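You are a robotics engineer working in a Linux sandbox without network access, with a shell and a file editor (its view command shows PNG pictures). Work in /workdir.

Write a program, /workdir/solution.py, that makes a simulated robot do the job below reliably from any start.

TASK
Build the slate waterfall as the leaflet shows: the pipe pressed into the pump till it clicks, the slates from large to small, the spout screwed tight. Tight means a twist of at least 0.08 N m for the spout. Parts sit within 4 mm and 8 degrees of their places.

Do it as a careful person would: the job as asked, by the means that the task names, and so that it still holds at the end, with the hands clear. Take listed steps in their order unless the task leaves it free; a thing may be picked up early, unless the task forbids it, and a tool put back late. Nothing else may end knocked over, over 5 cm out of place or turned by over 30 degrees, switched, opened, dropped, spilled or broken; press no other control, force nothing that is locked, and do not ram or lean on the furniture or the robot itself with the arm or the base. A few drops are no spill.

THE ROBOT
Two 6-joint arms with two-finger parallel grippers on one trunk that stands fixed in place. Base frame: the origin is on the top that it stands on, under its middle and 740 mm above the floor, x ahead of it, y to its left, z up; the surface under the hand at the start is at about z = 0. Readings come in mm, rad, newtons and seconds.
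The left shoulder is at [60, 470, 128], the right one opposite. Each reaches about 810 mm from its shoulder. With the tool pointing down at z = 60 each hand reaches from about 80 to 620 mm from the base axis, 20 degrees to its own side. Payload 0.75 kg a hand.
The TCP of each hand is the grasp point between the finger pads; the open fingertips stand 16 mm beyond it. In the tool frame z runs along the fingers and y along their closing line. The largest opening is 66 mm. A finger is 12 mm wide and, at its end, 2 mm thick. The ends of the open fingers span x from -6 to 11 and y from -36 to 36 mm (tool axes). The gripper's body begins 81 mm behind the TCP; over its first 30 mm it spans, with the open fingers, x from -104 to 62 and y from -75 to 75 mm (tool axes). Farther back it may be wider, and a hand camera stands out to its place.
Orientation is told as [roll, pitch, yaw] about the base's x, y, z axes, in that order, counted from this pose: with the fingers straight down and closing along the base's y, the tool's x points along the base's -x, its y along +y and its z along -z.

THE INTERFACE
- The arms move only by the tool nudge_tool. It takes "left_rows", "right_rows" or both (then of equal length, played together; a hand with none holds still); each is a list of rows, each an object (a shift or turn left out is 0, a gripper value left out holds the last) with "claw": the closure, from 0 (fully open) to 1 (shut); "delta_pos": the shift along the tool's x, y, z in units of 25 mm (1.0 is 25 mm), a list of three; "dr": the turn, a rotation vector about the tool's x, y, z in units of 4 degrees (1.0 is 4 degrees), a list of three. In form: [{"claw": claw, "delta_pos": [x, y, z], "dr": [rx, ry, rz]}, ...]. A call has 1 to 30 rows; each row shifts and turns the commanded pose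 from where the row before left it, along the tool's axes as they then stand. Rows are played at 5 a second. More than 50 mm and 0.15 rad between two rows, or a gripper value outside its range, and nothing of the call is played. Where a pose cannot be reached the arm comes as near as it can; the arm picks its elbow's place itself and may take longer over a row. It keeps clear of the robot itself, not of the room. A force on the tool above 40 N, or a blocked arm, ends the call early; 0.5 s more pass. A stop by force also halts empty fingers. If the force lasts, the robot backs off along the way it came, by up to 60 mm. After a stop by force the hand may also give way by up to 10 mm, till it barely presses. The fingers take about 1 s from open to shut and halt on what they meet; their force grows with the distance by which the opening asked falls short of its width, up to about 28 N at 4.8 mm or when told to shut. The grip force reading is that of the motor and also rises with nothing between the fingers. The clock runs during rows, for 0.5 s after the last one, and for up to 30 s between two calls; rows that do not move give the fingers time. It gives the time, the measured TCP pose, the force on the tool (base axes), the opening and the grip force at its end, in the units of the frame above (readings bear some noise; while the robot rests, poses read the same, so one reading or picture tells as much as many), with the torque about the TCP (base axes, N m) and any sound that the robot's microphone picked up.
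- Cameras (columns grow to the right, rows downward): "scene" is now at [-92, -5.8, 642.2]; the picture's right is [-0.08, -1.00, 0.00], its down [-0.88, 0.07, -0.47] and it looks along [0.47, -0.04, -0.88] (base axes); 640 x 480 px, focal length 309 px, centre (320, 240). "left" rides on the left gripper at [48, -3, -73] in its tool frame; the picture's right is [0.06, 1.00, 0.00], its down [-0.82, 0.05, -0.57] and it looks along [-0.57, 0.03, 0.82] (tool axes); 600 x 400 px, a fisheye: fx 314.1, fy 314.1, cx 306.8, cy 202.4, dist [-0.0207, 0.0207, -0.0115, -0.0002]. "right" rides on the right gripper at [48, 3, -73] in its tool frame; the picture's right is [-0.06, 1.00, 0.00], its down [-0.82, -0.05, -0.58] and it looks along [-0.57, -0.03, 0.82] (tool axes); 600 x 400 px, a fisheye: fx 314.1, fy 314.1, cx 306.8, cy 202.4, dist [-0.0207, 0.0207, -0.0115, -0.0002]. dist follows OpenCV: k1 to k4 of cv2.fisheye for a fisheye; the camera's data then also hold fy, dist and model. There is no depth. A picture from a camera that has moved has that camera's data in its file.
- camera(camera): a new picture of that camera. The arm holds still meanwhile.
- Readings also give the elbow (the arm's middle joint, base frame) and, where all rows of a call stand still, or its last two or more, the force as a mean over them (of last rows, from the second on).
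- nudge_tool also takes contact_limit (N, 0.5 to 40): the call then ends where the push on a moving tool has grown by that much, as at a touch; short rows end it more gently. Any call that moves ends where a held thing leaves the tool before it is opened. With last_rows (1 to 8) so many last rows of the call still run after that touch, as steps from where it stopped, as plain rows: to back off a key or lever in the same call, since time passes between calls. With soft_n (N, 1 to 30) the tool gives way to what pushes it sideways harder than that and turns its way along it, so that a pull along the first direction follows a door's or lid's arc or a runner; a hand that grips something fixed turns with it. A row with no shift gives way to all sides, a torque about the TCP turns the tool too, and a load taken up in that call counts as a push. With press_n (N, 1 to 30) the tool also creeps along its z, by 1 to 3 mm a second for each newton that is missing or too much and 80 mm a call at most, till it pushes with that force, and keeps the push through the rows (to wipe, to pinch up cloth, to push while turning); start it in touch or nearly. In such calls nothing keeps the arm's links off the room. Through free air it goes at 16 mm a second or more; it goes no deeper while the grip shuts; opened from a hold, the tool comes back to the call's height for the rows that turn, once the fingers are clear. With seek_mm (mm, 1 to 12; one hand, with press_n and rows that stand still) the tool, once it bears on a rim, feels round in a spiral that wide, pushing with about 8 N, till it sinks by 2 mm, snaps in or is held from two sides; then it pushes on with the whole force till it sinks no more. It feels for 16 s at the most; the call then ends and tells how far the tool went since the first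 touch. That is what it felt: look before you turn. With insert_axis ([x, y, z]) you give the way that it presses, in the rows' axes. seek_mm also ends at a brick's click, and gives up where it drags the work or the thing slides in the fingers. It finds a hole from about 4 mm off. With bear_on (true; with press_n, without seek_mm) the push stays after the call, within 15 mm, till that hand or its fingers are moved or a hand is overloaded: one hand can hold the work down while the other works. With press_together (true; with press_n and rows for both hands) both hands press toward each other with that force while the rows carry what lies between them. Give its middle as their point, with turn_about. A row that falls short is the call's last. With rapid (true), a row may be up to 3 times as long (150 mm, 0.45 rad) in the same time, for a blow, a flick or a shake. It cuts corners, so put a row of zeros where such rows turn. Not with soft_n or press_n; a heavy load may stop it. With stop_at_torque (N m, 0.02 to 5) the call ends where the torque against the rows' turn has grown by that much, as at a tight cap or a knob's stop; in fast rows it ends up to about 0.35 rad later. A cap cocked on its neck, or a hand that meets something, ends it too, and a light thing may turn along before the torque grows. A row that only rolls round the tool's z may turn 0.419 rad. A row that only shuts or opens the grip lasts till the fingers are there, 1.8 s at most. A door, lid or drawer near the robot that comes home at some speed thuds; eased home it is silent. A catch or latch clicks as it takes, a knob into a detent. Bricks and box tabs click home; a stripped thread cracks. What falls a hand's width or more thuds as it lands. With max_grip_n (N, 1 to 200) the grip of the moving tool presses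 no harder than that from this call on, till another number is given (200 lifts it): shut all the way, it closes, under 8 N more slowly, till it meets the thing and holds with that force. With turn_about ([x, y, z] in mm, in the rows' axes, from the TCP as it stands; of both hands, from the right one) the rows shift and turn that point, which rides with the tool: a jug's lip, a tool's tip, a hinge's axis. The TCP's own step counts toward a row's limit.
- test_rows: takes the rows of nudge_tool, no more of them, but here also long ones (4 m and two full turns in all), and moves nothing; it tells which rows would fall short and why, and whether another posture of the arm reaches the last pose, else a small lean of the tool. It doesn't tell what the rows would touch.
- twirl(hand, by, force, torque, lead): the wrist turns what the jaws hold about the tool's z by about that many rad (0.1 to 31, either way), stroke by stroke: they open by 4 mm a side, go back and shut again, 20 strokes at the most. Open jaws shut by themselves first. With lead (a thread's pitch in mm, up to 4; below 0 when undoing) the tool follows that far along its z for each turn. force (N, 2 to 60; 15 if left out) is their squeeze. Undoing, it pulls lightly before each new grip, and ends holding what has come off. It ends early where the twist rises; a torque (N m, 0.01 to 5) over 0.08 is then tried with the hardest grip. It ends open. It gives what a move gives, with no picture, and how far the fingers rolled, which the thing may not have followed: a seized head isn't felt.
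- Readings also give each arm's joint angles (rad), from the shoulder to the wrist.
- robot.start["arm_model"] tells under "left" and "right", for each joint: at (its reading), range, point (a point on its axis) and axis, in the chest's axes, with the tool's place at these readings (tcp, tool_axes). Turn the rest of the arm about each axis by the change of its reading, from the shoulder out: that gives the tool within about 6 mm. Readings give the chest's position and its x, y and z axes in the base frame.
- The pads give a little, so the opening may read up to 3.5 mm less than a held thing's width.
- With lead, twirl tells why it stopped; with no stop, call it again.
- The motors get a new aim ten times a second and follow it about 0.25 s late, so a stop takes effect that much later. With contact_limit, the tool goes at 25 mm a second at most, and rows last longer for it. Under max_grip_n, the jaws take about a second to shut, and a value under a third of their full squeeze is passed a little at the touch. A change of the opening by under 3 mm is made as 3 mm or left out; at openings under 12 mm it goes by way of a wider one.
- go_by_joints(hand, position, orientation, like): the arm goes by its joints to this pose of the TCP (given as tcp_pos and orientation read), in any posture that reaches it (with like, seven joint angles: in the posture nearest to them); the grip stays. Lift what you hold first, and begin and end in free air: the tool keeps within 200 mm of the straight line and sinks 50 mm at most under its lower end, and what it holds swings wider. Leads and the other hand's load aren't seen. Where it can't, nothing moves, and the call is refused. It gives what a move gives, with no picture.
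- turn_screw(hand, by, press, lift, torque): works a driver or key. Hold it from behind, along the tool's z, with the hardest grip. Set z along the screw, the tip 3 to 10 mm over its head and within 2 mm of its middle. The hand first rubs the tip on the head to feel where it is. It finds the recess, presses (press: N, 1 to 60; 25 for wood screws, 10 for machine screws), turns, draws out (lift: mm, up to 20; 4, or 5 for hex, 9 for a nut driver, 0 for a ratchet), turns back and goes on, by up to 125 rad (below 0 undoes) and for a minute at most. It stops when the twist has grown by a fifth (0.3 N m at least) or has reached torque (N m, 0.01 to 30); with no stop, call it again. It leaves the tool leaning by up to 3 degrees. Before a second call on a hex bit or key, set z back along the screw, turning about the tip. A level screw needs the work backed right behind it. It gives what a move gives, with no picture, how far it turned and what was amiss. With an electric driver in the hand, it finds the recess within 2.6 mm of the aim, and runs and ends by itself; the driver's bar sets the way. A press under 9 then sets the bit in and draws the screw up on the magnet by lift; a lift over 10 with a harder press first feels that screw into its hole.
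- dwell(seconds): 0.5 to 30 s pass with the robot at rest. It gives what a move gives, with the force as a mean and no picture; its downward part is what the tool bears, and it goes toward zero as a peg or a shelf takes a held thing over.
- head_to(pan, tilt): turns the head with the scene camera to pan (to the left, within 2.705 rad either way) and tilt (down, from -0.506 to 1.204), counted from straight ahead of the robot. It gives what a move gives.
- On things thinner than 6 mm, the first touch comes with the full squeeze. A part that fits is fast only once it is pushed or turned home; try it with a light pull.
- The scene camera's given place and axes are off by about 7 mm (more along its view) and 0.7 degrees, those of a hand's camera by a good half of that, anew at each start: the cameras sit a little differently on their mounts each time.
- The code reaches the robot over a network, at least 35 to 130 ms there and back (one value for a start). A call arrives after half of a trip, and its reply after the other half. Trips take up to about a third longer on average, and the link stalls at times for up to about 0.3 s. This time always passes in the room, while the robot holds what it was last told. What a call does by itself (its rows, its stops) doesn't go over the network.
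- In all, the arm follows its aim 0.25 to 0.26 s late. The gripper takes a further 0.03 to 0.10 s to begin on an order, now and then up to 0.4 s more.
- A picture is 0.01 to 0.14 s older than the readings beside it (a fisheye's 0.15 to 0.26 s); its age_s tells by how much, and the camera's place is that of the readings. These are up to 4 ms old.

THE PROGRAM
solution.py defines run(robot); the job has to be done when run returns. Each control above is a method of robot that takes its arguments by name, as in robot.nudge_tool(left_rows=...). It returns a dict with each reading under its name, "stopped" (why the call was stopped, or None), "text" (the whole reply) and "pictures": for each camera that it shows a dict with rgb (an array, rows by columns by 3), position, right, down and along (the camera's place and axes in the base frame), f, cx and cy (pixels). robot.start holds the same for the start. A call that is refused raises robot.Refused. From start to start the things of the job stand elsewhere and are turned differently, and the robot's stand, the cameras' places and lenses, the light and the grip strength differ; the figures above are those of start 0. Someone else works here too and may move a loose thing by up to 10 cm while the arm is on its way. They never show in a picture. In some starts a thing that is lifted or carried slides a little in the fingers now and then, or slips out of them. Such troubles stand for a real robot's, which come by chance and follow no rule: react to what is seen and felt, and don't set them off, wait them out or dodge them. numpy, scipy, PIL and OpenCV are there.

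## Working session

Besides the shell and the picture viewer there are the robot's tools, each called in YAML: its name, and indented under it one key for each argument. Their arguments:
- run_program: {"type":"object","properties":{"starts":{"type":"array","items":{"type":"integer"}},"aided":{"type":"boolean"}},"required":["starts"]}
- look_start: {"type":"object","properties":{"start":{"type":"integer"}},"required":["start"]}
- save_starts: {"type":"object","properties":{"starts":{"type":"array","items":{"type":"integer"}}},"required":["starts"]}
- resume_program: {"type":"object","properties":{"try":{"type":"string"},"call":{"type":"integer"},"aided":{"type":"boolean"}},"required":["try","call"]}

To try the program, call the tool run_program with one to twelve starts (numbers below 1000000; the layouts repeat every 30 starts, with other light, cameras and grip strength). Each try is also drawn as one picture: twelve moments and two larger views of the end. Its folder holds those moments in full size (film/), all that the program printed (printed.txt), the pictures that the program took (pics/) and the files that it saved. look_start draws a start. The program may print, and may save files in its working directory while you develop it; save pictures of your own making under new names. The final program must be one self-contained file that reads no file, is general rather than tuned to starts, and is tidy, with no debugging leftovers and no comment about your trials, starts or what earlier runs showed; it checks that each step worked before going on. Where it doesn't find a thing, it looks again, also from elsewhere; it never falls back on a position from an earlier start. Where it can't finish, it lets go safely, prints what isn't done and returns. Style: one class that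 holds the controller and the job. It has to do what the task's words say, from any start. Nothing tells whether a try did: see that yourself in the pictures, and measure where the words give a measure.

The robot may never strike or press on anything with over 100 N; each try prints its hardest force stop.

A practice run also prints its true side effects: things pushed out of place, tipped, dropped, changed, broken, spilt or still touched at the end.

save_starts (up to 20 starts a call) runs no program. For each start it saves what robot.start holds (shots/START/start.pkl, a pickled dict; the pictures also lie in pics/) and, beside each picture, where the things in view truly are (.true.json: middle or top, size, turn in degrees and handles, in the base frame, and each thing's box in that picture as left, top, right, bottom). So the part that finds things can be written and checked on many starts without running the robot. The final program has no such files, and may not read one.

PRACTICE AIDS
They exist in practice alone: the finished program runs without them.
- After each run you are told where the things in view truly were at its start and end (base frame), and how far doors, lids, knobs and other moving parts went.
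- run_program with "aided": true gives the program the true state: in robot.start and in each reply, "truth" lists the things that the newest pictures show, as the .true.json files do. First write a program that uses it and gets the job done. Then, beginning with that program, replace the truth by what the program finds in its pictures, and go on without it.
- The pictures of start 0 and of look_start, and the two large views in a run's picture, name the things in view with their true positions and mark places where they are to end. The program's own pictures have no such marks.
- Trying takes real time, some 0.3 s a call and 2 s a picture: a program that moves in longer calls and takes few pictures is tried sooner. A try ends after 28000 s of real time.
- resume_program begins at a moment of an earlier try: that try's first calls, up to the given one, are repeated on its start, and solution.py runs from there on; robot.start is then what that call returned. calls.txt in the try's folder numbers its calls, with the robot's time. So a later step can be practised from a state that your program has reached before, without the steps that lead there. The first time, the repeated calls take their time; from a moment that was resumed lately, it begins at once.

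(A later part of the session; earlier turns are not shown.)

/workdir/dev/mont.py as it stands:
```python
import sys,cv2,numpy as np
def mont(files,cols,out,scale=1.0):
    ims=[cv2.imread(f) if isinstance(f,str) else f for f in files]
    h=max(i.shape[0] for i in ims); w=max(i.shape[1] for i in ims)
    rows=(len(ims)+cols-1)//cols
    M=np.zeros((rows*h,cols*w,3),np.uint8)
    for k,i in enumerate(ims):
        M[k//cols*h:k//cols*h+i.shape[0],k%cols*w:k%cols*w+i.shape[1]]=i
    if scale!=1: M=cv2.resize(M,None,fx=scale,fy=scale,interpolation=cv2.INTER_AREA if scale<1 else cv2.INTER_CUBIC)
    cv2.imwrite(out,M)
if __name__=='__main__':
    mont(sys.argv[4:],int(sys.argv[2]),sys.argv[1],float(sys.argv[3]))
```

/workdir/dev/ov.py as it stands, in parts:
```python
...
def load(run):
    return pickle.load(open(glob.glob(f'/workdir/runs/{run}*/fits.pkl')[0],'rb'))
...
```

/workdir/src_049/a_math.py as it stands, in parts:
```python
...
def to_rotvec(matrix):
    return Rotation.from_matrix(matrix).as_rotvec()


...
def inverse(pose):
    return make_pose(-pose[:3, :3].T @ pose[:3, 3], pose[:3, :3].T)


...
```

```bash
cd /workdir; cat dev/ov.py; cat dev/lib.py | head -40; cat > dev/hf.py <<'EOF'
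import sys,pickle
from lib import *
run=sys.argv[1]; a,b=int(sys.argv[2]),int(sys.argv[3])
F,I=pickle.load(open('/workdir/runs/%s/fits.pkl'%run,'rb'))
for i in range(a,b+1):
    f=F[i]; d=inverse(f['start'])@f['pose']
    print(i,f['who'],f['kind'],'t%.0f'%f['t'],'img',[v[0] for v in f['views']],'sup %.2f seen %.2f'%(f['support'],f['seen']),np.round(d[:3,3],1),np.round(np.degrees(to_rotvec(d[:3,:3])),1), np.round(f['pose'][:3,3],1))
EOF
cd dev; python3 hf.py 051_start137 409 428; python3 hf.py 051_start126 304 324
```

```text
from lib import *
def load(run):
    return pickle.load(open(glob.glob(f'/workdir/runs/{run}*/fits.pkl')[0],'rb'))
def mkview(I,v):
    idx,hand,pose,lens,uv,agree,free=v; rgb=blur(cv2.imdecode(I[idx],1).astype(np.float32),0.7)
    return Record(lens=lens,pose=pose,rgb=rgb,tones=tones(rgb),free=np.unpackbits(free).reshape(rgb.shape[:2]).astype(np.float32),hand=hand,fields={})
def tile(I,f,v,size=420,full=False,pose=None):
    V=mkview(I,v); sh=SHAPES[f['kind']]; pose=f['pose'] if pose is None else pose; e=visible_edges(V,sh,pose).uv
    e=e[(e[:,0]>0)&(e[:,0]<600)&(e[:,1]>0)&(e[:,1]<400)]
    c,r=((300,200),300) if full or not len(e) else ((e.max(0)+e.min(0))/2,max(np.ptp(e,axis=0).max()/2+15,40))
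    sc=size/2/r; im=cv2.resize(np.uint8(255*np.clip(V.rgb[:,:,::-1]/255,0,1)**.75*(0.7+0.3*V.free[...,None])),None,fx=sc,fy=sc,interpolation=cv2.INTER_CUBIC)
    P=lambda p:(int(((p[0]+.5)*sc-.5)*16),int(((p[1]+.5)*sc-.5)*16))
    for p in e: cv2.circle(im,P(p),14,(0,0,255),-1,cv2.LINE_AA,4)
    for p,a in zip(v[4],v[5]):
        if a>.3: cv2.circle(im,P(p),12,(0,255,0),-1,cv2.LINE_AA,4)
    im=cv2.copyMakeBorder(im,size,size,size,size,cv2.BORDER_CONSTANT); im=cv2.getRectSubPix(im,(size,size),(float(c[0]*sc+size),float(c[1]*sc+size)))
    im=np.ascontiguousarray(im[::-1,::-1]) if V.lens.dist is not None else im
    cv2.putText(im,f"{f['n']} {f['who']} {f['kind']} {f['support']:.2f}",(4,14),0,.45,(0,255,255)); return im
if __name__=='__main__':
    ims=[]
    for a in sys.argv[1:]:
        if '_' in a: F,I=load(a); continue
        n=int(a.rstrip('f')); f=F[n]; f['n']=n
        ims+=[tile(I,f,v,full=a.endswith('f')) for v in f['views']]
    mont(ims,min(len(ims),4 if len(ims)>6 else 3),'/workdir/view/a.png')
import glob,pickle,sys
sys.path.insert(0,'/workdir/dev')
from mont import mont
for _f in sorted(glob.glob('/workdir/src/[a-z]_*.py')): exec(compile(open(_f).read(),_f,'exec'))
np.set_printoptions(precision=2,suppress=True,linewidth=170)
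def truth_of(L):
    T={}
    for l in L:
        for t in l.get('truth',[]): T[(t['name'],tuple(t['centre']))]=t
    return list(T.values())
def tpose(t): return upright(t['centre'][0],t['centre'][1],t['foot_top_z'][0],math.radians(t['yaw']))
def draw(view,items,scale=1,crop=None):
    im=cv2.resize(np.uint8(np.clip(view.rgb[:,:,::-1]*(0.6+0.4*view.free[...,None]),0,255)),None,fx=scale,fy=scale,interpolation=cv2.INTER_CUBIC)
    for shape,pose,col in items:
        for u,v in visible_edges(view,shape,pose)[1]:
            if abs(u)<2000 and abs(v)<2000: cv2.circle(im,(int(((u+.5)*scale-.5)*16),int(((v+.5)*scale-.5)*16)),10,col,-1,cv2.LINE_AA,4)
    if crop is not None:
        c,r=crop; im=cv2.getRectSubPix(im,(int(2*r*scale),int(2*r*scale)),(float(c[0]*scale),float(c[1]*scale)))
    return np.ascontiguousarray(im[::-1,::-1]) if view.lens.dist is not None else im
def read_pose(r,h):
    return make_pose(r[h+'_tcp_pos'],Rotation.from_euler('xyz',r[h+'_orientation']).as_matrix()@TOOL_DOWN)
def handview(l,mounts={}):
    h=list(l['pictures'])[0]; v=make_view(l['pictures'][h]); r=l['read']; P=read_pose(r,h)
    v.hand=h; v.mount=inverse(P)@v.pose; v.nominal=v.pose.copy()
    qj=np.delete(np.array(r[h+'_joint angles']),2)*JOINT_SIGN[h]
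    c=[backward(h,P,f) for f in(False,True)]; v.q=min(c,key=lambda q:norm(q-qj)) if c[0] is not None else qj; v.qj=qj; v.width=r[h+'_grip_width']
    return v
def setcal(v,cal): v.pose=make_pose(*true_tool(v.hand,v.q,cal))@true_mount(v.mount,cal); return v
KIND={'waterfall basin':'basin','cordless pump':'pump','filter jacket':'jacket','basin deck':'deck','riser pipe':'pipe','plant cup':'cup'}
def kind(n): return KIND.get(n,n)
def draw(view,items,scale=1,crop=None,gamma=1):
    im=cv2.resize(np.uint8(255*np.clip(view.rgb[:,:,::-1].astype(np.float32)/255,0,1)**gamma*(0.6+0.4*view.free[...,None])),None,fx=scale,fy=scale,interpolation=cv2.INTER_CUBIC)
    for shape,pose,col in items:
        for u,v in visible_edges(view,shape,pose).uv:
            if abs(u)<2000 and abs(v)<2000: cv2.circle(im,(int(((u+.5)*scale-.5)*16),int(((v+.5)*scale-.5)*16)),10,col,-1,cv2.LINE_AA,4)
    if crop is not None:
        c,r=crop; im=cv2.getRectSubPix(im,(int(2*r*scale),int(2*r*scale)),(float(c[0]*scale),float(c[1]*scale)))
    return np.ascontiguousarray(im[::-1,::-1]) if view.lens.dist is not None else im
409 recognise spout t1560 img [151] sup 0.89 seen 1.00 [-0.   0.3  0. ] [0. 0. 0.] [ 375.7 -135.2    0. ]
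410 approach spacer t1566 img [151, 152] sup 0.85 seen 1.00 [ 0.3 -0.4 -1. ] [0. 0. 0.] [ 294.5 -101.5   -1. ]
411 fitted spacer t1579 img [153] sup 0.58 seen 0.67 [0.6 0.1 0.1] [ 1.6 -0.1 -0. ] [ 294.3 -101.1   97.2]
412 fitted spacer t1579 img [153] sup 0.58 seen 0.67 [0.6 0.1 0.1] [ 1.6 -0.1 -0. ] [ 294.3 -101.1   97.2]
413 fitted spacer t1579 img [153] sup 0.75 seen 0.69 [0.9 0.3 1.6] [0.  2.5 0. ] [ 295.7 -103.1   94.2]
414 fitted spacer t1579 img [153] sup 0.66 seen 0.67 [ 1.  -0.2 -2.6] [1.  0.8 0. ] [ 293.5 -100.2   98.1]
415 fitted spacer t1579 img [153] sup 0.75 seen 0.69 [ 3.3  0.3 -2. ] [ 0.2 -3.3  0. ] [ 295.  -101.9   95.1]
416 fitted spacer t1579 img [153] sup 0.60 seen 0.67 [-0.2  0.1 -0.2] [ 0.9  4.8 -0. ] [ 294.8 -101.8   96.7]
417 fitted spacer t1579 img [153] sup 0.39 seen 0.69 [ 0.9 -0.4 -2. ] [-1.5 -2.8 -0. ] [292.2 -98.4  96. ]
418 fitted spacer t1579 img [153] sup 0.63 seen 0.68 [-0.1  0.1 -1.6] [-0.1  1.   0. ] [ 295.9 -103.7   95.4]
419 fitted spacer t1579 img [153] sup 0.30 seen 0.70 [ 0.6 -1.   1. ] [-0.1  1.   0. ] [291.1 -97.7  96.1]
420 fitted spacer t1579 img [153] sup 0.24 seen 0.65 [-0.7 -0.1 -0.8] [-0.1  1.8 -0. ] [ 295.9 -104.    98.3]
421 fitted spacer t1587 img [154] sup 0.73 seen 0.69 [-0.  0. -0.] [-0.  0. -0.] [325.6 159.2 207.8]
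422 check_guide basin t1587 img [154] sup 0.94 seen 0.26 [ 0.2 -0.  -0. ] [0. 0. 0.] [325.3 160.9   0.1]
423 check_guide pipe t1587 img [154] sup 0.85 seen 0.57 [ 0.2 -0.3  0.1] [0. 0. 0.] [326.3 160.7  26. ]
424 fitted spacer t1604 img [155] sup 0.27 seen 0.31 [0. 0. 0.] [0. 0. 0.] [327.8 156.6 121.5]
425 fitted spacer t1604 img [155] sup 0.52 seen 0.28 [-0.2  0.5  1.2] [ 0.2 -1.9  0. ] [328.  157.2 122.7]
426 fitted spacer t1604 img [155] sup 0.42 seen 0.24 [ 1.4 -0.2  1.7] [-0.5  1.2 -0. ] [330.2 153.8 118.7]
427 fitted spacer t1604 img [155] sup 0.69 seen 0.48 [-0.9  0.4 -0.5] [ 0.3 -1.7 -0. ] [326.2 158.9 124.6]
428 <genexpr> basin t1619 img [156, 157] sup 0.93 seen 0.58 [-0.1  0.1  0. ] [0. 0. 0.] [325.1 160.7   0.1]
304 approach large slate t1052 img [100, 101] sup 0.78 seen 0.95 [ 0.3 -0.6  0. ] [0.  0.  0.3] [97.1 10.9  0. ]
305 fitted large slate t1065 img [102] sup 0.36 seen 0.77 [ 0.3 -2.8  2.4] [-1.   0.  -1.3] [93.7 12.1 97.3]
306 fitted large slate t1065 img [102] sup 0.36 seen 0.77 [ 0.3 -2.8  2.4] [-1.   0.  -1.3] [93.7 12.1 97.3]
307 fitted large slate t1065 img [102] sup 0.26 seen 0.76 [ 0.8 -1.4  1.5] [-0.   1.7 -0.3] [94.4  9.7 91.8]
308 fitted large slate t1065 img [102] sup 0.35 seen 0.76 [-0.1 -3.  -0. ] [-0.8  0.9 -0.6] [94.  14.  98.6]
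309 fitted large slate t1065 img [102] sup 0.22 seen 0.72 [ 0.5 -0.4  0.6] [ 0.3  1.2 -0.1] [96.6 13.4 93.2]
310 fitted large slate t1065 img [102] sup 0.33 seen 0.69 [-0.4 -2.9  0.6] [-0.6  0.4 -1.6] [93.2 11.7 97.9]
311 fitted large slate t1065 img [102] sup 0.31 seen 0.70 [-0.5 -0.4 -0.8] [ 0.1 -0.4 -0.1] [97.2 16.7 89.8]
312 fitted large slate t1065 img [102] sup 0.31 seen 0.64 [-0.3 -0.9  0.9] [-0.6 -1.2  0.2] [ 94.8  10.7 101. ]
313 fitted large slate t1065 img [102] sup 0.12 seen 0.73 [-0.  -0.9  0.4] [-0.7 -0.5 -0.5] [97.  16.9 93.3]
314 fitted large slate t1065 img [102] sup 0.40 seen 0.88 [-0.8 -3.6 -1.2] [ 1.9  0.1 -0.8] [91.4  8.9 95.7]
315 fitted large slate t1070 img [103] sup 0.29 seen 0.82 [ 1.4 -2.6  2.2] [-1.8  0.7 -1.6] [224.9 -51.7  98.5]
316 fitted large slate t1070 img [103] sup 0.29 seen 0.82 [ 1.4 -2.6  2.2] [-1.8  0.7 -1.6] [224.9 -51.7  98.5]
317 fitted large slate t1070 img [103] sup 0.28 seen 0.81 [ 1.9 -0.7  1.3] [-0.   0.9  0.4] [227.5 -52.5  93.1]
318 fitted large slate t1070 img [103] sup 0.36 seen 0.81 [-1.1 -3.8  0.5] [-0.3  1.4 -2. ] [221.6 -49.3 100.6]
319 fitted large slate t1070 img [103] sup 0.28 seen 0.78 [1.  0.2 1.3] [1.  0.3 0.5] [226.1 -48.1  95.5]
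320 fitted large slate t1070 img [103] sup 0.26 seen 0.83 [-1.1 -3.2  0.1] [-1.1  0.7 -1. ] [223.3 -51.5  98.8]
321 fitted large slate t1070 img [103] sup 0.25 seen 0.76 [-0.3 -0.4 -0.7] [-0.3 -0.4 -0.1] [223.7 -45.4  91.4]
322 fitted large slate t1070 img [103] sup 0.29 seen 0.81 [-0.4 -0.9  0.9] [ 0.2 -0.2  0.1] [225.8 -51.2 102.4]
323 fitted large slate t1070 img [103] sup 0.16 seen 0.81 [ 0.4 -0.3 -0. ] [-1.  -0.4 -2.4] [224.  -45.1  94.4]
324 fitted large slate t1070 img [103] sup 0.54 seen 0.91 [-1.  -4.3 -1.5] [ 0.5  0.9 -0.8] [224.  -55.3  96.9]
```

```bash
cd /workdir/dev; python3 ov.py 051_start137 410 411 413 427 051_start126 304 305 324f
```

```text
(no output)
```

View /workdir/view/a.png

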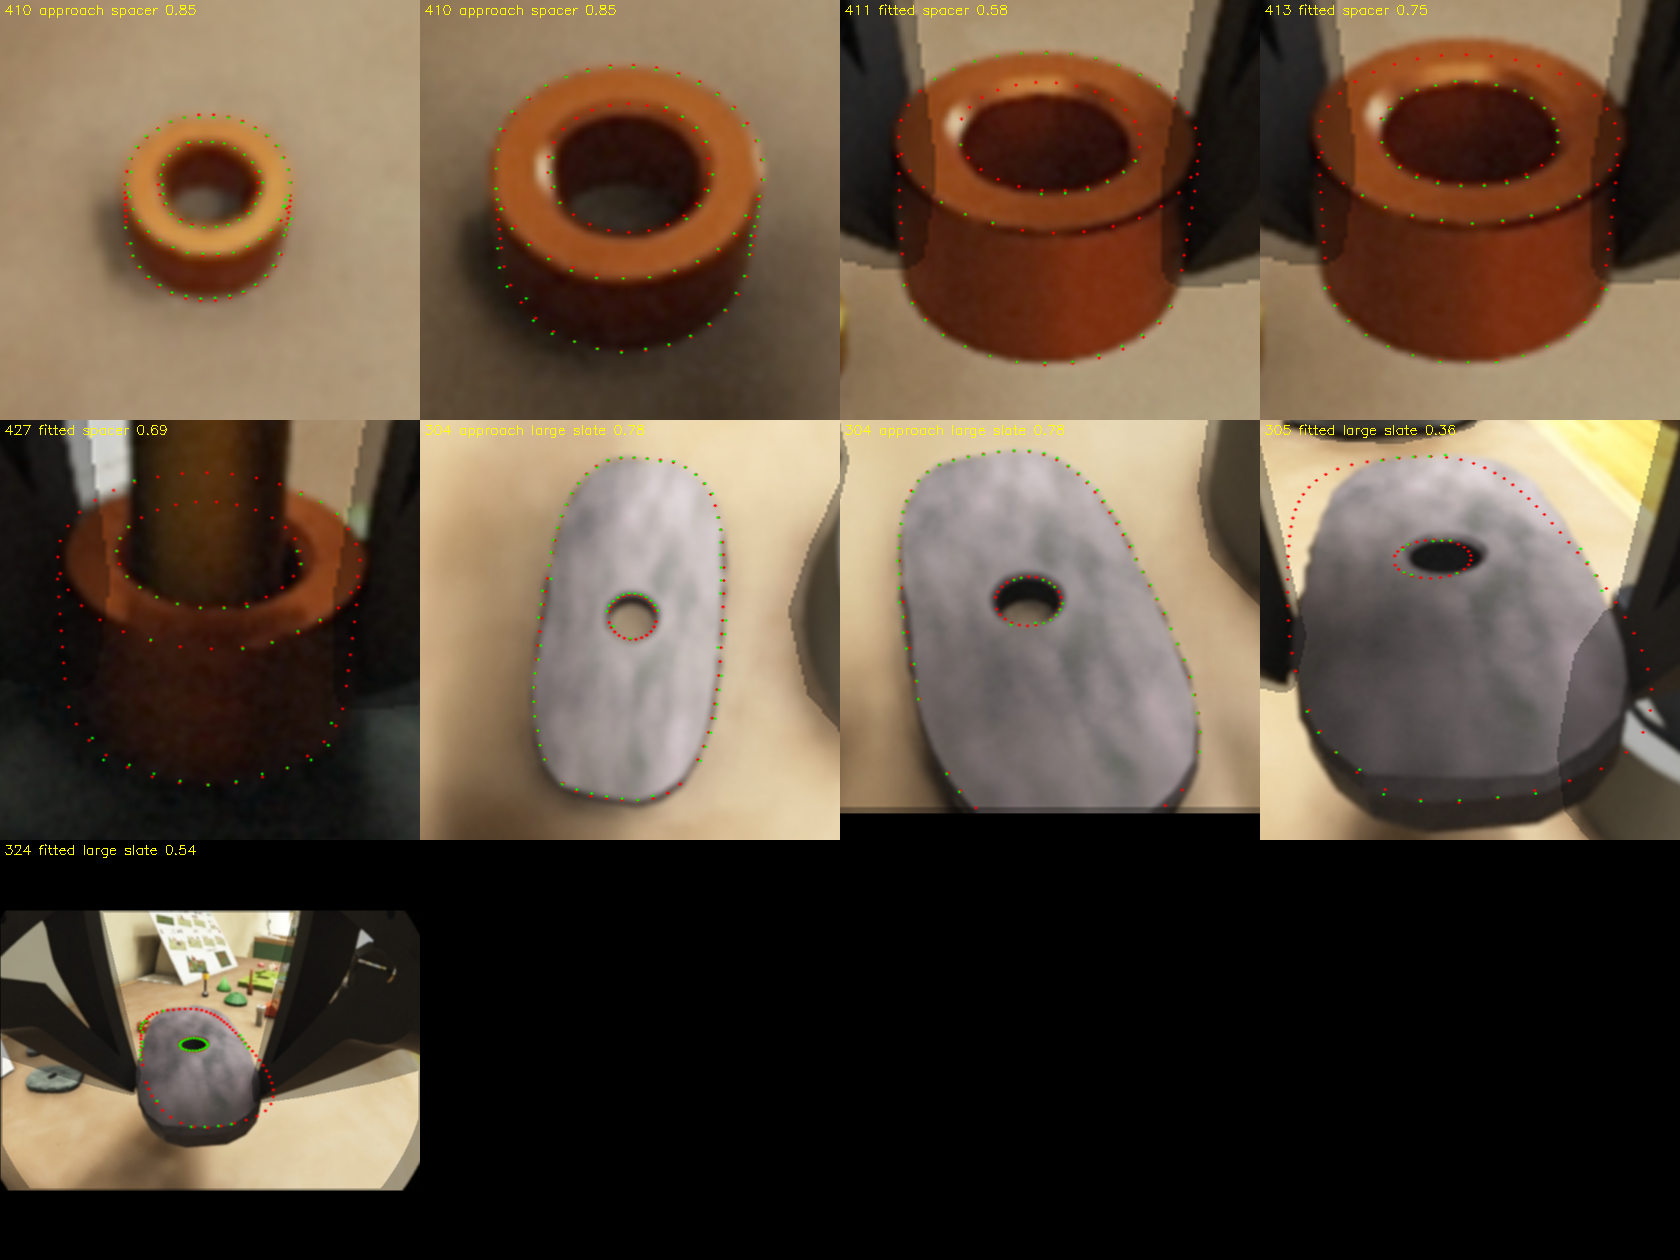

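```bash
cd /workdir; awk '$1>=1215 && $1<=1500' runs/051_start137/log.txt | cut -c1-210 | grep -v "check_guide basin\|steps "
```

```text
1219 confirm -> True right middle slate (154.7 -128.0 0.0 y12.2 t0.0) 1.86 #318 true middle slate [148.0, -130.0, 5.0] y12
1219 plan_relay -> right lean 24 w 48 cost 2.4 from (154.7 -128.0 0.0 y12.2 t0.0) to (100.0 150.0 0.0 y90.0 t0.0)
1219 pick middle slate right lean 24 w 48 cost 2.4 from (154.7 -128.0 0.0 y12.2 t0.0) to (100.0 150.0 0.0 y90.0 t0.0)
1228 fit#319 approach middle slate sup 0.91 seen 0.93 n72 moved [-0.5 -0.3  0.6] [0.  0.  0.5]
1241 check_hold -> #320 sup 0.86 moved [ 0.1 -0.9 -0.4] [-0.6 -0.6  0. ] at (153.5 -130.7 97.0 y12.8 t0.8) w47.5
1241 pick -> width 47.5
1241 put_down (100.0 150.0 0.0 y90.0 t0.0)
1248 check_hold -> #321 sup 0.82 moved [-0. -0. -0.] [0. 0. 0.] at (100.3 148.4 97.3 y90.0 t0.5) w47.5
1255 lower -> CONTACT 20:-0.1,-1.3,-4.5|1 12:0.7,-1.3,-2.6|1 6:0.1,-0.1,-0.6|1 2:0.0,-0.6,0.4|1 -1:-0.2,-0.7,0.1|2 -4:0.1,0.4,2.9|5 -7:0.3,1.5,6.0|7
1278 confirm -> True left middle slate (98.6 150.3 0.0 y90.0 t0.0) 1.84 #322 true middle slate [95.0, 150.0, 5.0] y89
1290 fit#328 measure built pipe sup 0.54 seen 0.59 n68 moved [ 0.2 -0.1  0.3] [ 0.1  0.3 -0. ] rel (0.2 -0.6 26.3 y-29.8 t0.3)
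1290 fit#329 measure deck sup 0.97 seen 0.45 n185 moved [-1.4  0.2 -0.7] [ 0.3 -0.2  0. ] rel (-1.1 -0.5 45.2 y0.0 t0.3)
1290 fit#330 measure spacer sup 0.89 seen 0.76 n61 moved [-2.9 -0.5 -0.1] [-0.4  0.  -0. ] rel (-2.5 -0.6 100.8 y-15.0 t0.4)
1290 inspect -> left basin (325.1 160.9 0.0 y89.0 t0.0) true waterfall basin [321.0, 157.0, 28.0] y-91
1290 pick middle slate left lean 10 w 48 cost 1.8 from (98.6 150.3 0.0 y-90.0 t0.0) to (325.2 157.8 115.0 y29.0 t0.0)
1298 fit#331 approach middle slate sup 0.83 seen 0.96 n76 moved [-0.  -0.2 -0. ] [0.  0.  0.3]
1311 check_hold -> #332 sup 0.90 moved [-0.9 -0.  -0. ] [ 0.  -0.1  0. ] at (99.4 152.2 98.4 y-89.7 t0.4) w47.5
1311 pick -> width 47.5
1311 place left
1319 check_hold -> #342 sup 0.89 moved [-0.3 -0.1 -2.2] [-0.3  0.3  0.1] at (325.1 161.4 206.2 y29.2 t0.6) w47.5
1319 fit#344 check_guide pipe sup 0.00 seen 0.00 n0 moved [ 0.  0. -0.] [0. 0. 0.]
1324 lower -> CONTACT 198:-0.6,-1.0,-1.5|0 192:-0.2,-0.6,-1.6|1 187:-0.4,-0.8,0.0|1 183:0.4,-0.5,1.4|4 180:0.6,-0.7,4.3|7
1324 insert -> False rel (0.5 -0.8 69.3 y-0.2 t0.5)
1329 check_hold -> #345 sup 0.90 moved [-0.  0. -0.] [0. 0. 0.] at (325.4 161.4 203.8 y29.1 t0.2) w47.5
1329 fit#347 check_guide pipe sup 0.00 seen 0.00 n0 moved [ 0.  0. -0.] [0. 0. 0.]
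1333 lower -> CONTACT 198:-0.2,-0.6,-0.1|1 192:-0.6,0.4,-3.4|0 187:0.1,0.4,-0.8|1 183:0.3,-0.4,1.3|5 180:0.2,-0.1,4.2|4
1333 insert -> False rel (0.4 -0.1 69.2 y-0.1 t0.4)
1338 check_hold -> #348 sup 0.90 moved [-0. -0. -0.] [0. 0. 0.] at (325.6 161.4 204.3 y29.2 t0.2) w47.5
1338 fit#350 check_guide pipe sup 0.00 seen 0.00 n0 moved [ 0.  0. -0.] [0. 0. 0.]
1342 lower -> CONTACT 198:-0.3,-0.1,1.4|0 192:-0.5,0.0,-0.4|1 187:-0.2,0.5,-0.4|1 183:0.5,-0.6,1.2|5 180:0.8,-0.8,4.1|10
1342 insert -> False rel (0.6 -1.0 69.1 y0.1 t0.7)
1344 TROUBLE in place the middle slate doesn't go into its place
1344 recover 
1345 put_down (100.0 150.0 0.0 y-90.0 t0.0)
1353 check_hold -> #351 sup 0.90 moved [-0.  0. -0.] [0. 0. 0.] at (99.9 150.9 97.8 y-90.1 t0.5) w47.5
1360 lower -> CONTACT 20:0.8,0.6,-1.5|1 12:0.7,0.8,-0.7|2 6:0.5,0.3,-0.5|1 2:0.5,0.2,-0.4|1 -1:-0.0,0.1,1.7|9 -4:-0.0,-0.2,4.3|18
1364 install ======== middle slate
1367 confirm -> True left middle slate (99.8 148.9 0.0 y-90.4 t0.0) 1.83 #352 true middle slate [96.0, 148.0, 5.0] y89
1378 fit#358 measure built pipe sup 0.52 seen 0.58 n68 moved [0.4 0.2 0.6] [-0.3  0.3  0. ] rel (0.4 -0.5 26.5 y-29.8 t0.5)
1378 fit#359 measure deck sup 0.97 seen 0.46 n201 moved [-1.8 -0.1 -0.6] [ 0.4 -0.2 -0. ] rel (-1.2 -0.5 45.3 y-0.0 t0.4)
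1378 fit#360 measure spacer sup 0.87 seen 0.71 n57 moved [-3.9 -1.6 -0.2] [-0.3 -0.  -0. ] rel (-3.1 -0.8 100.7 y-15.0 t0.3)
1378 inspect -> left basin (325.1 160.8 0.1 y89.0 t0.0) true waterfall basin [321.0, 157.0, 28.0] y-91
1378 pick middle slate left lean 18 w 48 cost 2.5 from (99.8 148.9 0.0 y-90.4 t0.0) to (326.1 161.3 115.0 y29.0 t0.0)
1387 fit#361 approach middle slate sup 0.83 seen 0.93 n73 moved [-0.   0.  -0.6] [0.  0.  0.2]
1400 check_hold -> #362 sup 0.83 moved [-0.4 -0.   0.7] [-0.2 -0.4 -0.3] at (100.1 150.7 99.4 y-90.4 t0.2) w47.4
1400 pick -> width 47.4
1400 place left
1408 check_hold -> #372 sup 0.88 moved [-0.1  0.1 -5.3] [0.1 0.5 0.3] at (325.3 161.5 203.0 y29.3 t0.8) w47.5
1408 fit#374 check_guide pipe sup 0.00 seen 0.00 n0 moved [0. 0. 0.] [0. 0. 0.]
1412 lower -> CONTACT 198:-1.1,-0.5,-1.6|0 192:-0.7,-0.8,-0.7|1 187:-0.2,-0.1,-0.1|0 183:-0.0,0.5,1.2|2 180:0.7,-0.8,4.0|10
1412 insert -> False rel (0.4 -0.5 69.0 y0.1 t0.4)
1417 check_hold -> #375 sup 0.84 moved [-0. -0.  0.] [0. 0. 0.] at (324.7 161.1 205.9 y29.2 t0.3) w47.5
1417 fit#377 check_guide pipe sup 0.00 seen 0.00 n0 moved [0. 0. 0.] [0. 0. 0.]
1421 lower -> CONTACT 198:-0.0,-1.1,1.9|1 192:-0.6,-0.5,-1.1|0 187:0.0,0.0,-1.0|1 183:0.9,-0.3,1.0|7 180:0.2,-0.6,4.0|5
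1421 insert -> False rel (0.0 -0.1 69.0 y0.2 t0.6)
1426 check_hold -> #378 sup 0.86 moved [-0. -0.  0.] [-0.  0. -0.] at (324.6 162.1 203.5 y29.1 t0.3) w47.5
1426 fit#380 check_guide pipe sup 0.00 seen 0.00 n0 moved [0. 0. 0.] [0. 0. 0.]
1430 lower -> CONTACT 198:-0.2,-0.4,-1.0|1 192:-0.2,0.1,0.9|0 187:-0.0,-0.4,-0.9|1 183:0.2,0.7,0.8|2 180:1.5,-0.8,3.9|10
1430 insert -> False rel (1.0 -1.0 68.9 y0.0 t0.7)
1433 TROUBLE in place the middle slate doesn't go into its place
1433 recover 
1433 put_down (75.0 225.0 0.0 y0.0 t0.0)
1439 check_hold -> #381 sup 0.82 moved [-0. -0.  0.] [ 0. -0. -0.] at (73.7 225.7 97.4 y0.1 t0.4) w47.5
1446 lower -> CONTACT 20:0.8,0.9,-0.3|1 12:0.6,0.7,-1.1|2 6:-0.1,0.1,0.2|1 2:-0.1,-0.5,-0.1|1 -1:-0.1,0.0,1.4|6 -4:0.1,-0.2,3.9|20
1450 install ======== middle slate
1456 confirm -> True left middle slate (75.6 223.8 0.0 y0.3 t0.0) 1.89 #382 true middle slate [72.0, 224.0, 5.0] y179
1467 fit#388 measure built pipe sup 0.86 seen 0.59 n68 moved [-0.3 -0.2  0.1] [ 0.6 -1.1  0. ] rel (-0.4 -0.4 26.0 y-29.8 t1.3)
1467 fit#389 measure deck sup 0.97 seen 0.44 n191 moved [-0.3 -0.1 -0.6] [ 0.4 -0.2 -0.1] rel (-1.2 -0.6 45.3 y-0.1 t0.5)
1467 fit#390 measure spacer sup 0.92 seen 0.81 n72 moved [-0.4 -0.5  0. ] [-0.6 -0.2 -0. ] rel (-2.7 -0.8 101.0 y-15.0 t0.7)
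1467 inspect -> left basin (325.2 160.9 0.1 y89.0 t0.0) true waterfall basin [321.0, 157.0, 28.0] y-91
1467 pick middle slate left lean 24 w 48 cost 2.4 from (75.6 223.8 0.0 y0.3 t0.0) to (325.3 161.9 115.0 y29.0 t0.0)
1477 fit#391 approach middle slate sup 0.85 seen 0.92 n70 moved [-0.9  0.9  0.8] [ 0.   0.  -0.1]
1490 check_hold -> #392 sup 0.87 moved [-0.   0.  -0.5] [-0.3 -0.3 -0.2] at (74.0 225.6 98.8 y0.3 t0.2) w47.4
1490 pick -> width 47.4
1490 place left
1496 check_hold -> #393 sup 0.87 moved [-0. -0. -0.] [0. 0. 0.] at (325.6 158.4 208.1 y29.1 t0.4) w47.4
1496 fit#395 check_guide pipe sup 0.00 seen 0.00 n0 moved [0. 0. 0.] [0. 0. 0.]
1500 lower -> 198:-0.5,0.4,-1.3|1 192:-0.1,-0.7,-1.2|2 187:-0.4,-0.6,0.2|1 183:-0.5,-0.4,-0.6|0 180:-0.4,-0.1,-2.1|-1
```

```bash
cd /workdir/dev; python3 ov.py 051_start137 328 358 388; cd ..; for r in 049_start98 049_start118 051_start126 051_start127 051_start137; do echo $r; grep "measure built pipe" runs/$r/log.txt | awk '{printf "%s/%s ", $7, $NF}' | tr -d 't)'; echo; done
```

```text
049_start98
0.92/0.2 0.93/0.2 0.94/0.2 0.93/0.1 0.88/0.1 0.89/0.1 0.88/0.2 0.78/1.3 0.86/0.2 0.86/0.8 0.82/0.6 0.53/0.2 0.81/0.4 0.79/0.6 0.75/0.8 0.47/0.4 0.49/0.7 0.70/0.4 0.00/0.0 0.00/0.0 0.00/0.0 
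049_start118
0.91/0.3 0.88/0.2 0.92/0.1 0.87/0.2 0.87/0.0 0.93/0.1 0.93/0.1 0.90/0.1 0.79/0.2 0.81/0.1 0.83/1.6 0.91/1.4 0.88/1.2 0.87/0.6 0.80/0.9 0.76/0.2 0.91/0.3 0.89/0.3 0.85/0.5 0.69/1.0 0.64/1.0 0.00/0.0 0.00/0.0 0.00/0.0 
051_start126
0.81/0.1 0.81/0.2 0.89/0.2 0.89/0.2 0.88/0.2 0.83/0.4 0.91/0.3 0.85/0.7 0.83/0.2 0.89/0.8 0.81/0.2 0.83/0.2 0.84/0.2 0.81/0.1 0.70/0.2 0.74/0.2 0.00/0.0 0.00/0.0 
051_start127
0.85/0.0 0.88/0.2 0.89/0.2 0.91/0.2 0.94/0.1 0.91/0.2 0.89/0.2 0.89/1.0 0.89/1.1 0.83/0.4 0.85/0.4 0.86/0.7 0.91/0.3 0.85/0.8 0.78/0.9 0.83/0.4 0.82/0.3 0.78/0.2 0.80/0.4 0.76/0.2 0.73/0.7 0.75/0.3 0.00/0.0 0.00/0.0 
051_start137
0.86/0.4 0.91/0.2 0.92/0.2 0.91/0.1 0.91/0.0 0.89/0.2 0.93/0.3 0.92/0.3 0.92/1.8 0.54/0.3 0.91/1.8 0.84/1.5 0.54/0.3 0.52/0.5 0.86/1.3 0.88/1.4 0.86/0.4 0.75/0.4 0.81/0.5 0.90/0.5 0.00/0.0 0.00/0.0 
```

View /workdir/view/a.png

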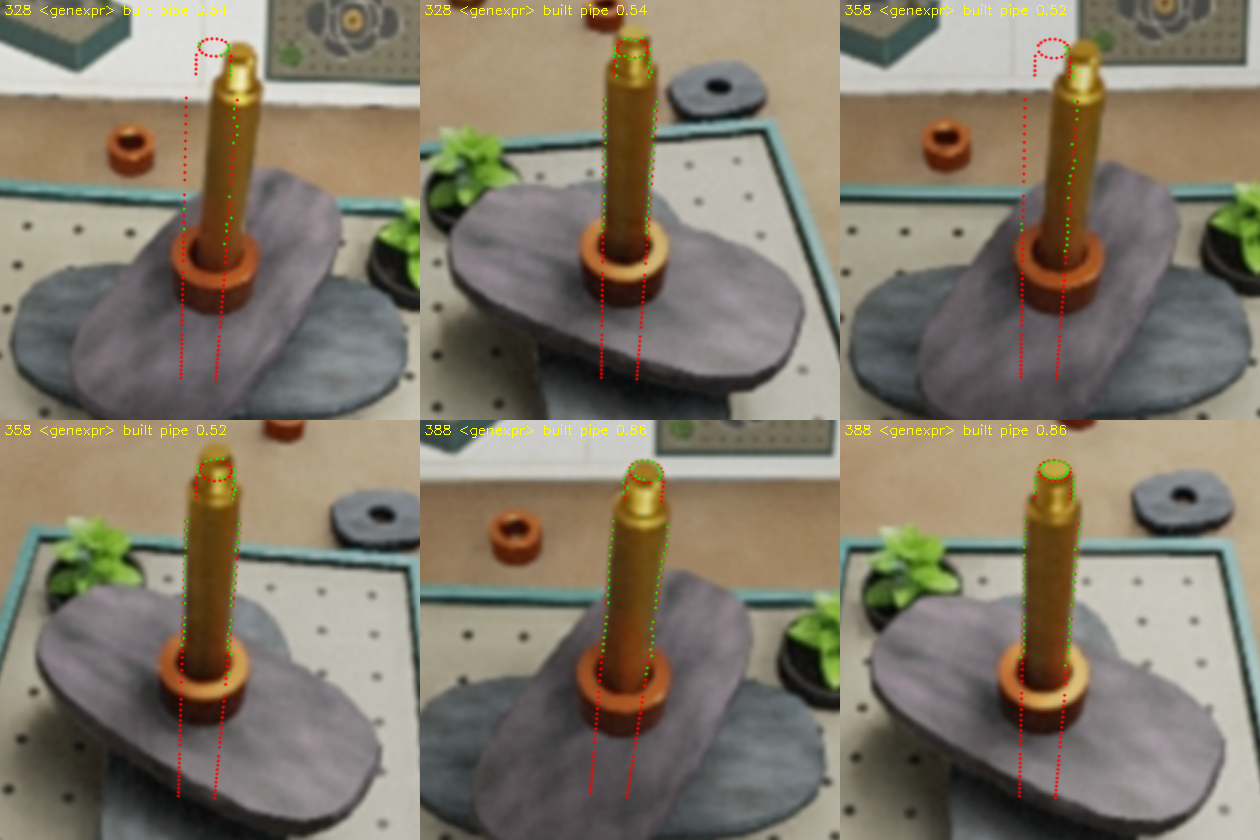

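```bash
cd /workdir; cp -r src src_051; cat dev/oracle.py; cat dev/plan.py; cat dev/ed.py; cat src/d_find.py | head -60
```

```text
from lib import *
X=np.array([(7,3,8),(19,19,-20),(28,31,-73),(14,79,-89),(60,7,-87),(-104,28,-108)],float); R=[108,115,106,96,47,182]
def guard(hand,pose,op):
    F=np.vstack([np.linspace(X[0],X[1],3),np.linspace(X[1],X[2],4)[1:]]); F=np.vstack([F,F*(-1,1,1)])+(0,op/2,0); B=np.vstack([F,X[3:]]); c=apply(pose,np.vstack([B,B*(1,-1,1)]))-SHOULDER[hand]*(1,1,0)
    x,y,z=c[:,0],np.abs(c[:,1]),c[:,2]; flat=np.max([x-R[0],y-R[0],x*math.cos(R[1]/100)+y*math.sin(R[1]/100)-R[2]],0)
    return min(np.maximum(flat,z-R[3]).min(),np.maximum(np.hypot(x,y)-R[4],z-R[5]).min())
from lib import *
import json,time
from oracle import guard
def layout(n):
    T={}
    for f in glob.glob('/workdir/shots/%d/pics/*.true.json'%n):
        for t in json.load(open(f))['things']: T[(t['name'],tuple(t['centre']))]=t
    return list(T.values())
LEAF=pickle.load(open('/workdir/dev/leaf.pkl','rb'))
def job(T,n_):
    s=Builder.__new__(Builder); s.random=np.random.default_rng(0)
    s.arms={h:Record(calibration=np.zeros(19),sightings=[],held=None,parked=True,q=PARKED[h],opening=66) for h in HANDS}
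    s.leaflets,s.stands,s.hints,s.refuted,s.loose,s.built,s.setbacks=[],[],[],[],[],[],[]; s.sighted_by=None; s.wall=wall_behind(upright(490,0)); s.n=0
    def acc(h,path,op): s.n+=1; return min(guard(h,forward(h,q),op) for q in path)>4
    s.accepted=acc
    s.overview=Record(lens=Record(dist=None,fx=1,fy=1,cx=0,cy=0),pose=upright(0,0,-1000))
    for t in T:
        k=kind(t['name'])
        if k=='basin': s.basin=Record(kind=k,pose=tpose(t),step=None); s.built=[s.basin]
        elif k in KIT: s.loose.append(Record(kind=k,pose=tpose(t)))
        elif k=='leaflet': s.leaflets.append(Record(kind=k,pose=upright(t['centre'][0]-76,t['centre'][1])))
    s.leaflets=[Record(kind='leaflet',pose=upright(*xy)) for xy in LEAF[n_]]; s.wall=wall_behind(s.leaflets[0].pose)
    return s
import lib; lib.clutter=lambda v: np.zeros((9,9),np.float32)
def cramp(s,p,pose):
    q=s.joints_for(p.hand,pose@p.grip.pose); return guard(p.hand,forward(p.hand,q),p.grip.width+11)
def check(s,name):
    out=[]
    for st in STEPS:
        th=[t for t in s.loose if t.kind==st.kind]
        if th:
            t=th[0]; p=s.plan_direct(t,st); r=None
            if p is None or p.cost>=7: r=s.plan_relay(t,st)
            direct=p is not None and (r is None or p.cost<r.cost+2); b=p if direct else r
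            if b is None: out.append("NONE %s(%.0f,%.0f)"%(st.kind,*t.pose[:2,3]))
            else:
                c=(cramp(s,b,b.start),cramp(s,b,b.end))
                if b.cost>7 or min(c)<12: out.append("%s%s(%.0f,%.0f) w%d l%d c%.1f g%.0f/%.0f"%(st.kind,'' if direct else '*',*t.pose[:2,3],b.grip.width,b.grip.lean,b.cost,*c))
            s.loose=[x for x in s.loose if x is not t]
        else: out.append('?'+st.kind[:4])
        s.built.append(Record(kind=st.kind,pose=s.goal(st),step=st))
    print(name,"basin",s.basin.pose[:2,3],"%.0f"%math.degrees(yaw_of(s.basin.pose)),'tests',s.n,'; '.join(out),flush=True)
if __name__=='__main__':
    for n in map(int,sys.argv[1:]): check(job(layout(n),n),n)
def sub(path, old, new, count=1):
    s=open(path).read()
    assert s.count(old)>=1, (path, old)
    open(path,'w').write(s.replace(old,new,count))
def between(path, a, b, new):
    s=open(path).read(); i=s.index(a); j=s.index(b,i) if b else len(s)
    open(path,'w').write(s[:i]+new+s[j:])
A,B,C,D,E,F,G=['/workdir/src/'+n+'.py' for n in 'a_math b_edges c_parts d_find e_adjust f_space g_job'.split()]
H='/workdir/dev/hook.py'
# ---------------------------------------------------------------- finding parts on the table

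TABLE = np.array([(-20.0, -660.0), (700.0, 780.0)])


def table_grid(spacing, corners=TABLE):
    steps = [np.arange(low, high, spacing) for low, high in np.transpose(corners)]
    return level(np.stack(np.meshgrid(*steps), -1).reshape(-1, 2), 0)


def beside_table(view):
    """The picture's tones less those of the bare table."""
    uv = pixels(view, table_grid(8, [(-40, -600), (650, 650)]))
    seen = sample(view.tones, uv)[sample(view.free, uv) > 0.99]
    tan = seen[(seen[:, 1] > 0.05) & (seen[:, 2] < -0.03)]
    return view.tones - (np.median(tan, 0) if len(tan) > 20 else (4.8, 0.2, -0.3)).astype(np.float32)


def likeness(contrast, shape):
    """For each pixel, how well (0 to 1) it has the shape's colour."""
    best = np.zeros(contrast.shape[:2], np.float32)
    for colour in shape.colours:
        strength = float(norm(colour))
        along = contrast[..., 1:] @ colour / strength ** 2
        across = contrast[..., 1:] @ (colour[::-1] * np.float32([1, -1])) / strength
        hue = np.exp(-(across / (0.04 + 0.22 * strength * np.clip(along, 0.5, 1.5))) ** 2)
        best = np.maximum(best, np.clip(np.minimum(2 * along - 0.4, 5 - 2 * along), 0, 1) * hue)
    return best * ((contrast[..., 0] > shape.shade[0]) & (contrast[..., 0] < shape.shade[1]))


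def colour_share(view, alike, points):
    """The mean likeness over the unhidden points (the last axis but one); little in view counts against it."""
    uv = pixels(view, points)
    shown = sample(view.free, uv)
    return (sample(alike, uv) * shown).sum(-1) / np.maximum(shown.sum(-1), 0.5 * shown.shape[-1])


def slide_spread(shape, shift=4.0, swivel=0.08):
    return [shift, shift, 0, 0, 0, 0 if shape.round else swivel]


def detect(view, kind, corners=TABLE, most=8):
    """Places where a part of this kind may stand, each with a score of its colour and its edges."""
    shape, base = SHAPES[kind], upright(0, 0, 5 if kind == "pipe" else 0)
    alike = likeness(beside_table(view), shape)
    spacing = np.clip(shape.size[1] / 5, 4, 16)
    grid = table_grid(spacing, corners)
    grid = grid[sample(cv2.dilate(blur(alike * view.free, 1), np.ones((9, 9))),
                       pixels(view, grid + shape.patch[0] * (1 if kind == "leaflet" else UP))) > 0.15]
    yaws = [0] if shape.round else np.radians([-8, 0, 8] if kind == "leaflet" else np.arange(0, 180, 15))
    response = np.array([colour_share(view, alike, grid[:, None] + apply(upright(0, 0, 0, yaw), shape.patch)) -
                         colour_share(view, alike, grid[:, None] + apply(upright(0, 0, 0, yaw), shape.fringe)) * 0.6
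                         for yaw in yaws])
    best, found = response.max(0, initial=0), []
    while len(found) < most and best.max(initial=0) > 0.2:
        at = best.argmax()
        best[norm(grid - grid[at]) < max(0.6 * shape.size[1], 20)] = 0
        pose = upright(*grid[at], yaws[response[:, at].argmax()]) @ base
        turns = (0,) if shape.round else np.radians(np.arange(-12, 13, 4))
        pose = search(view, shape, pose, 6 + 1.5 * spacing, turns, alike=alike)
```

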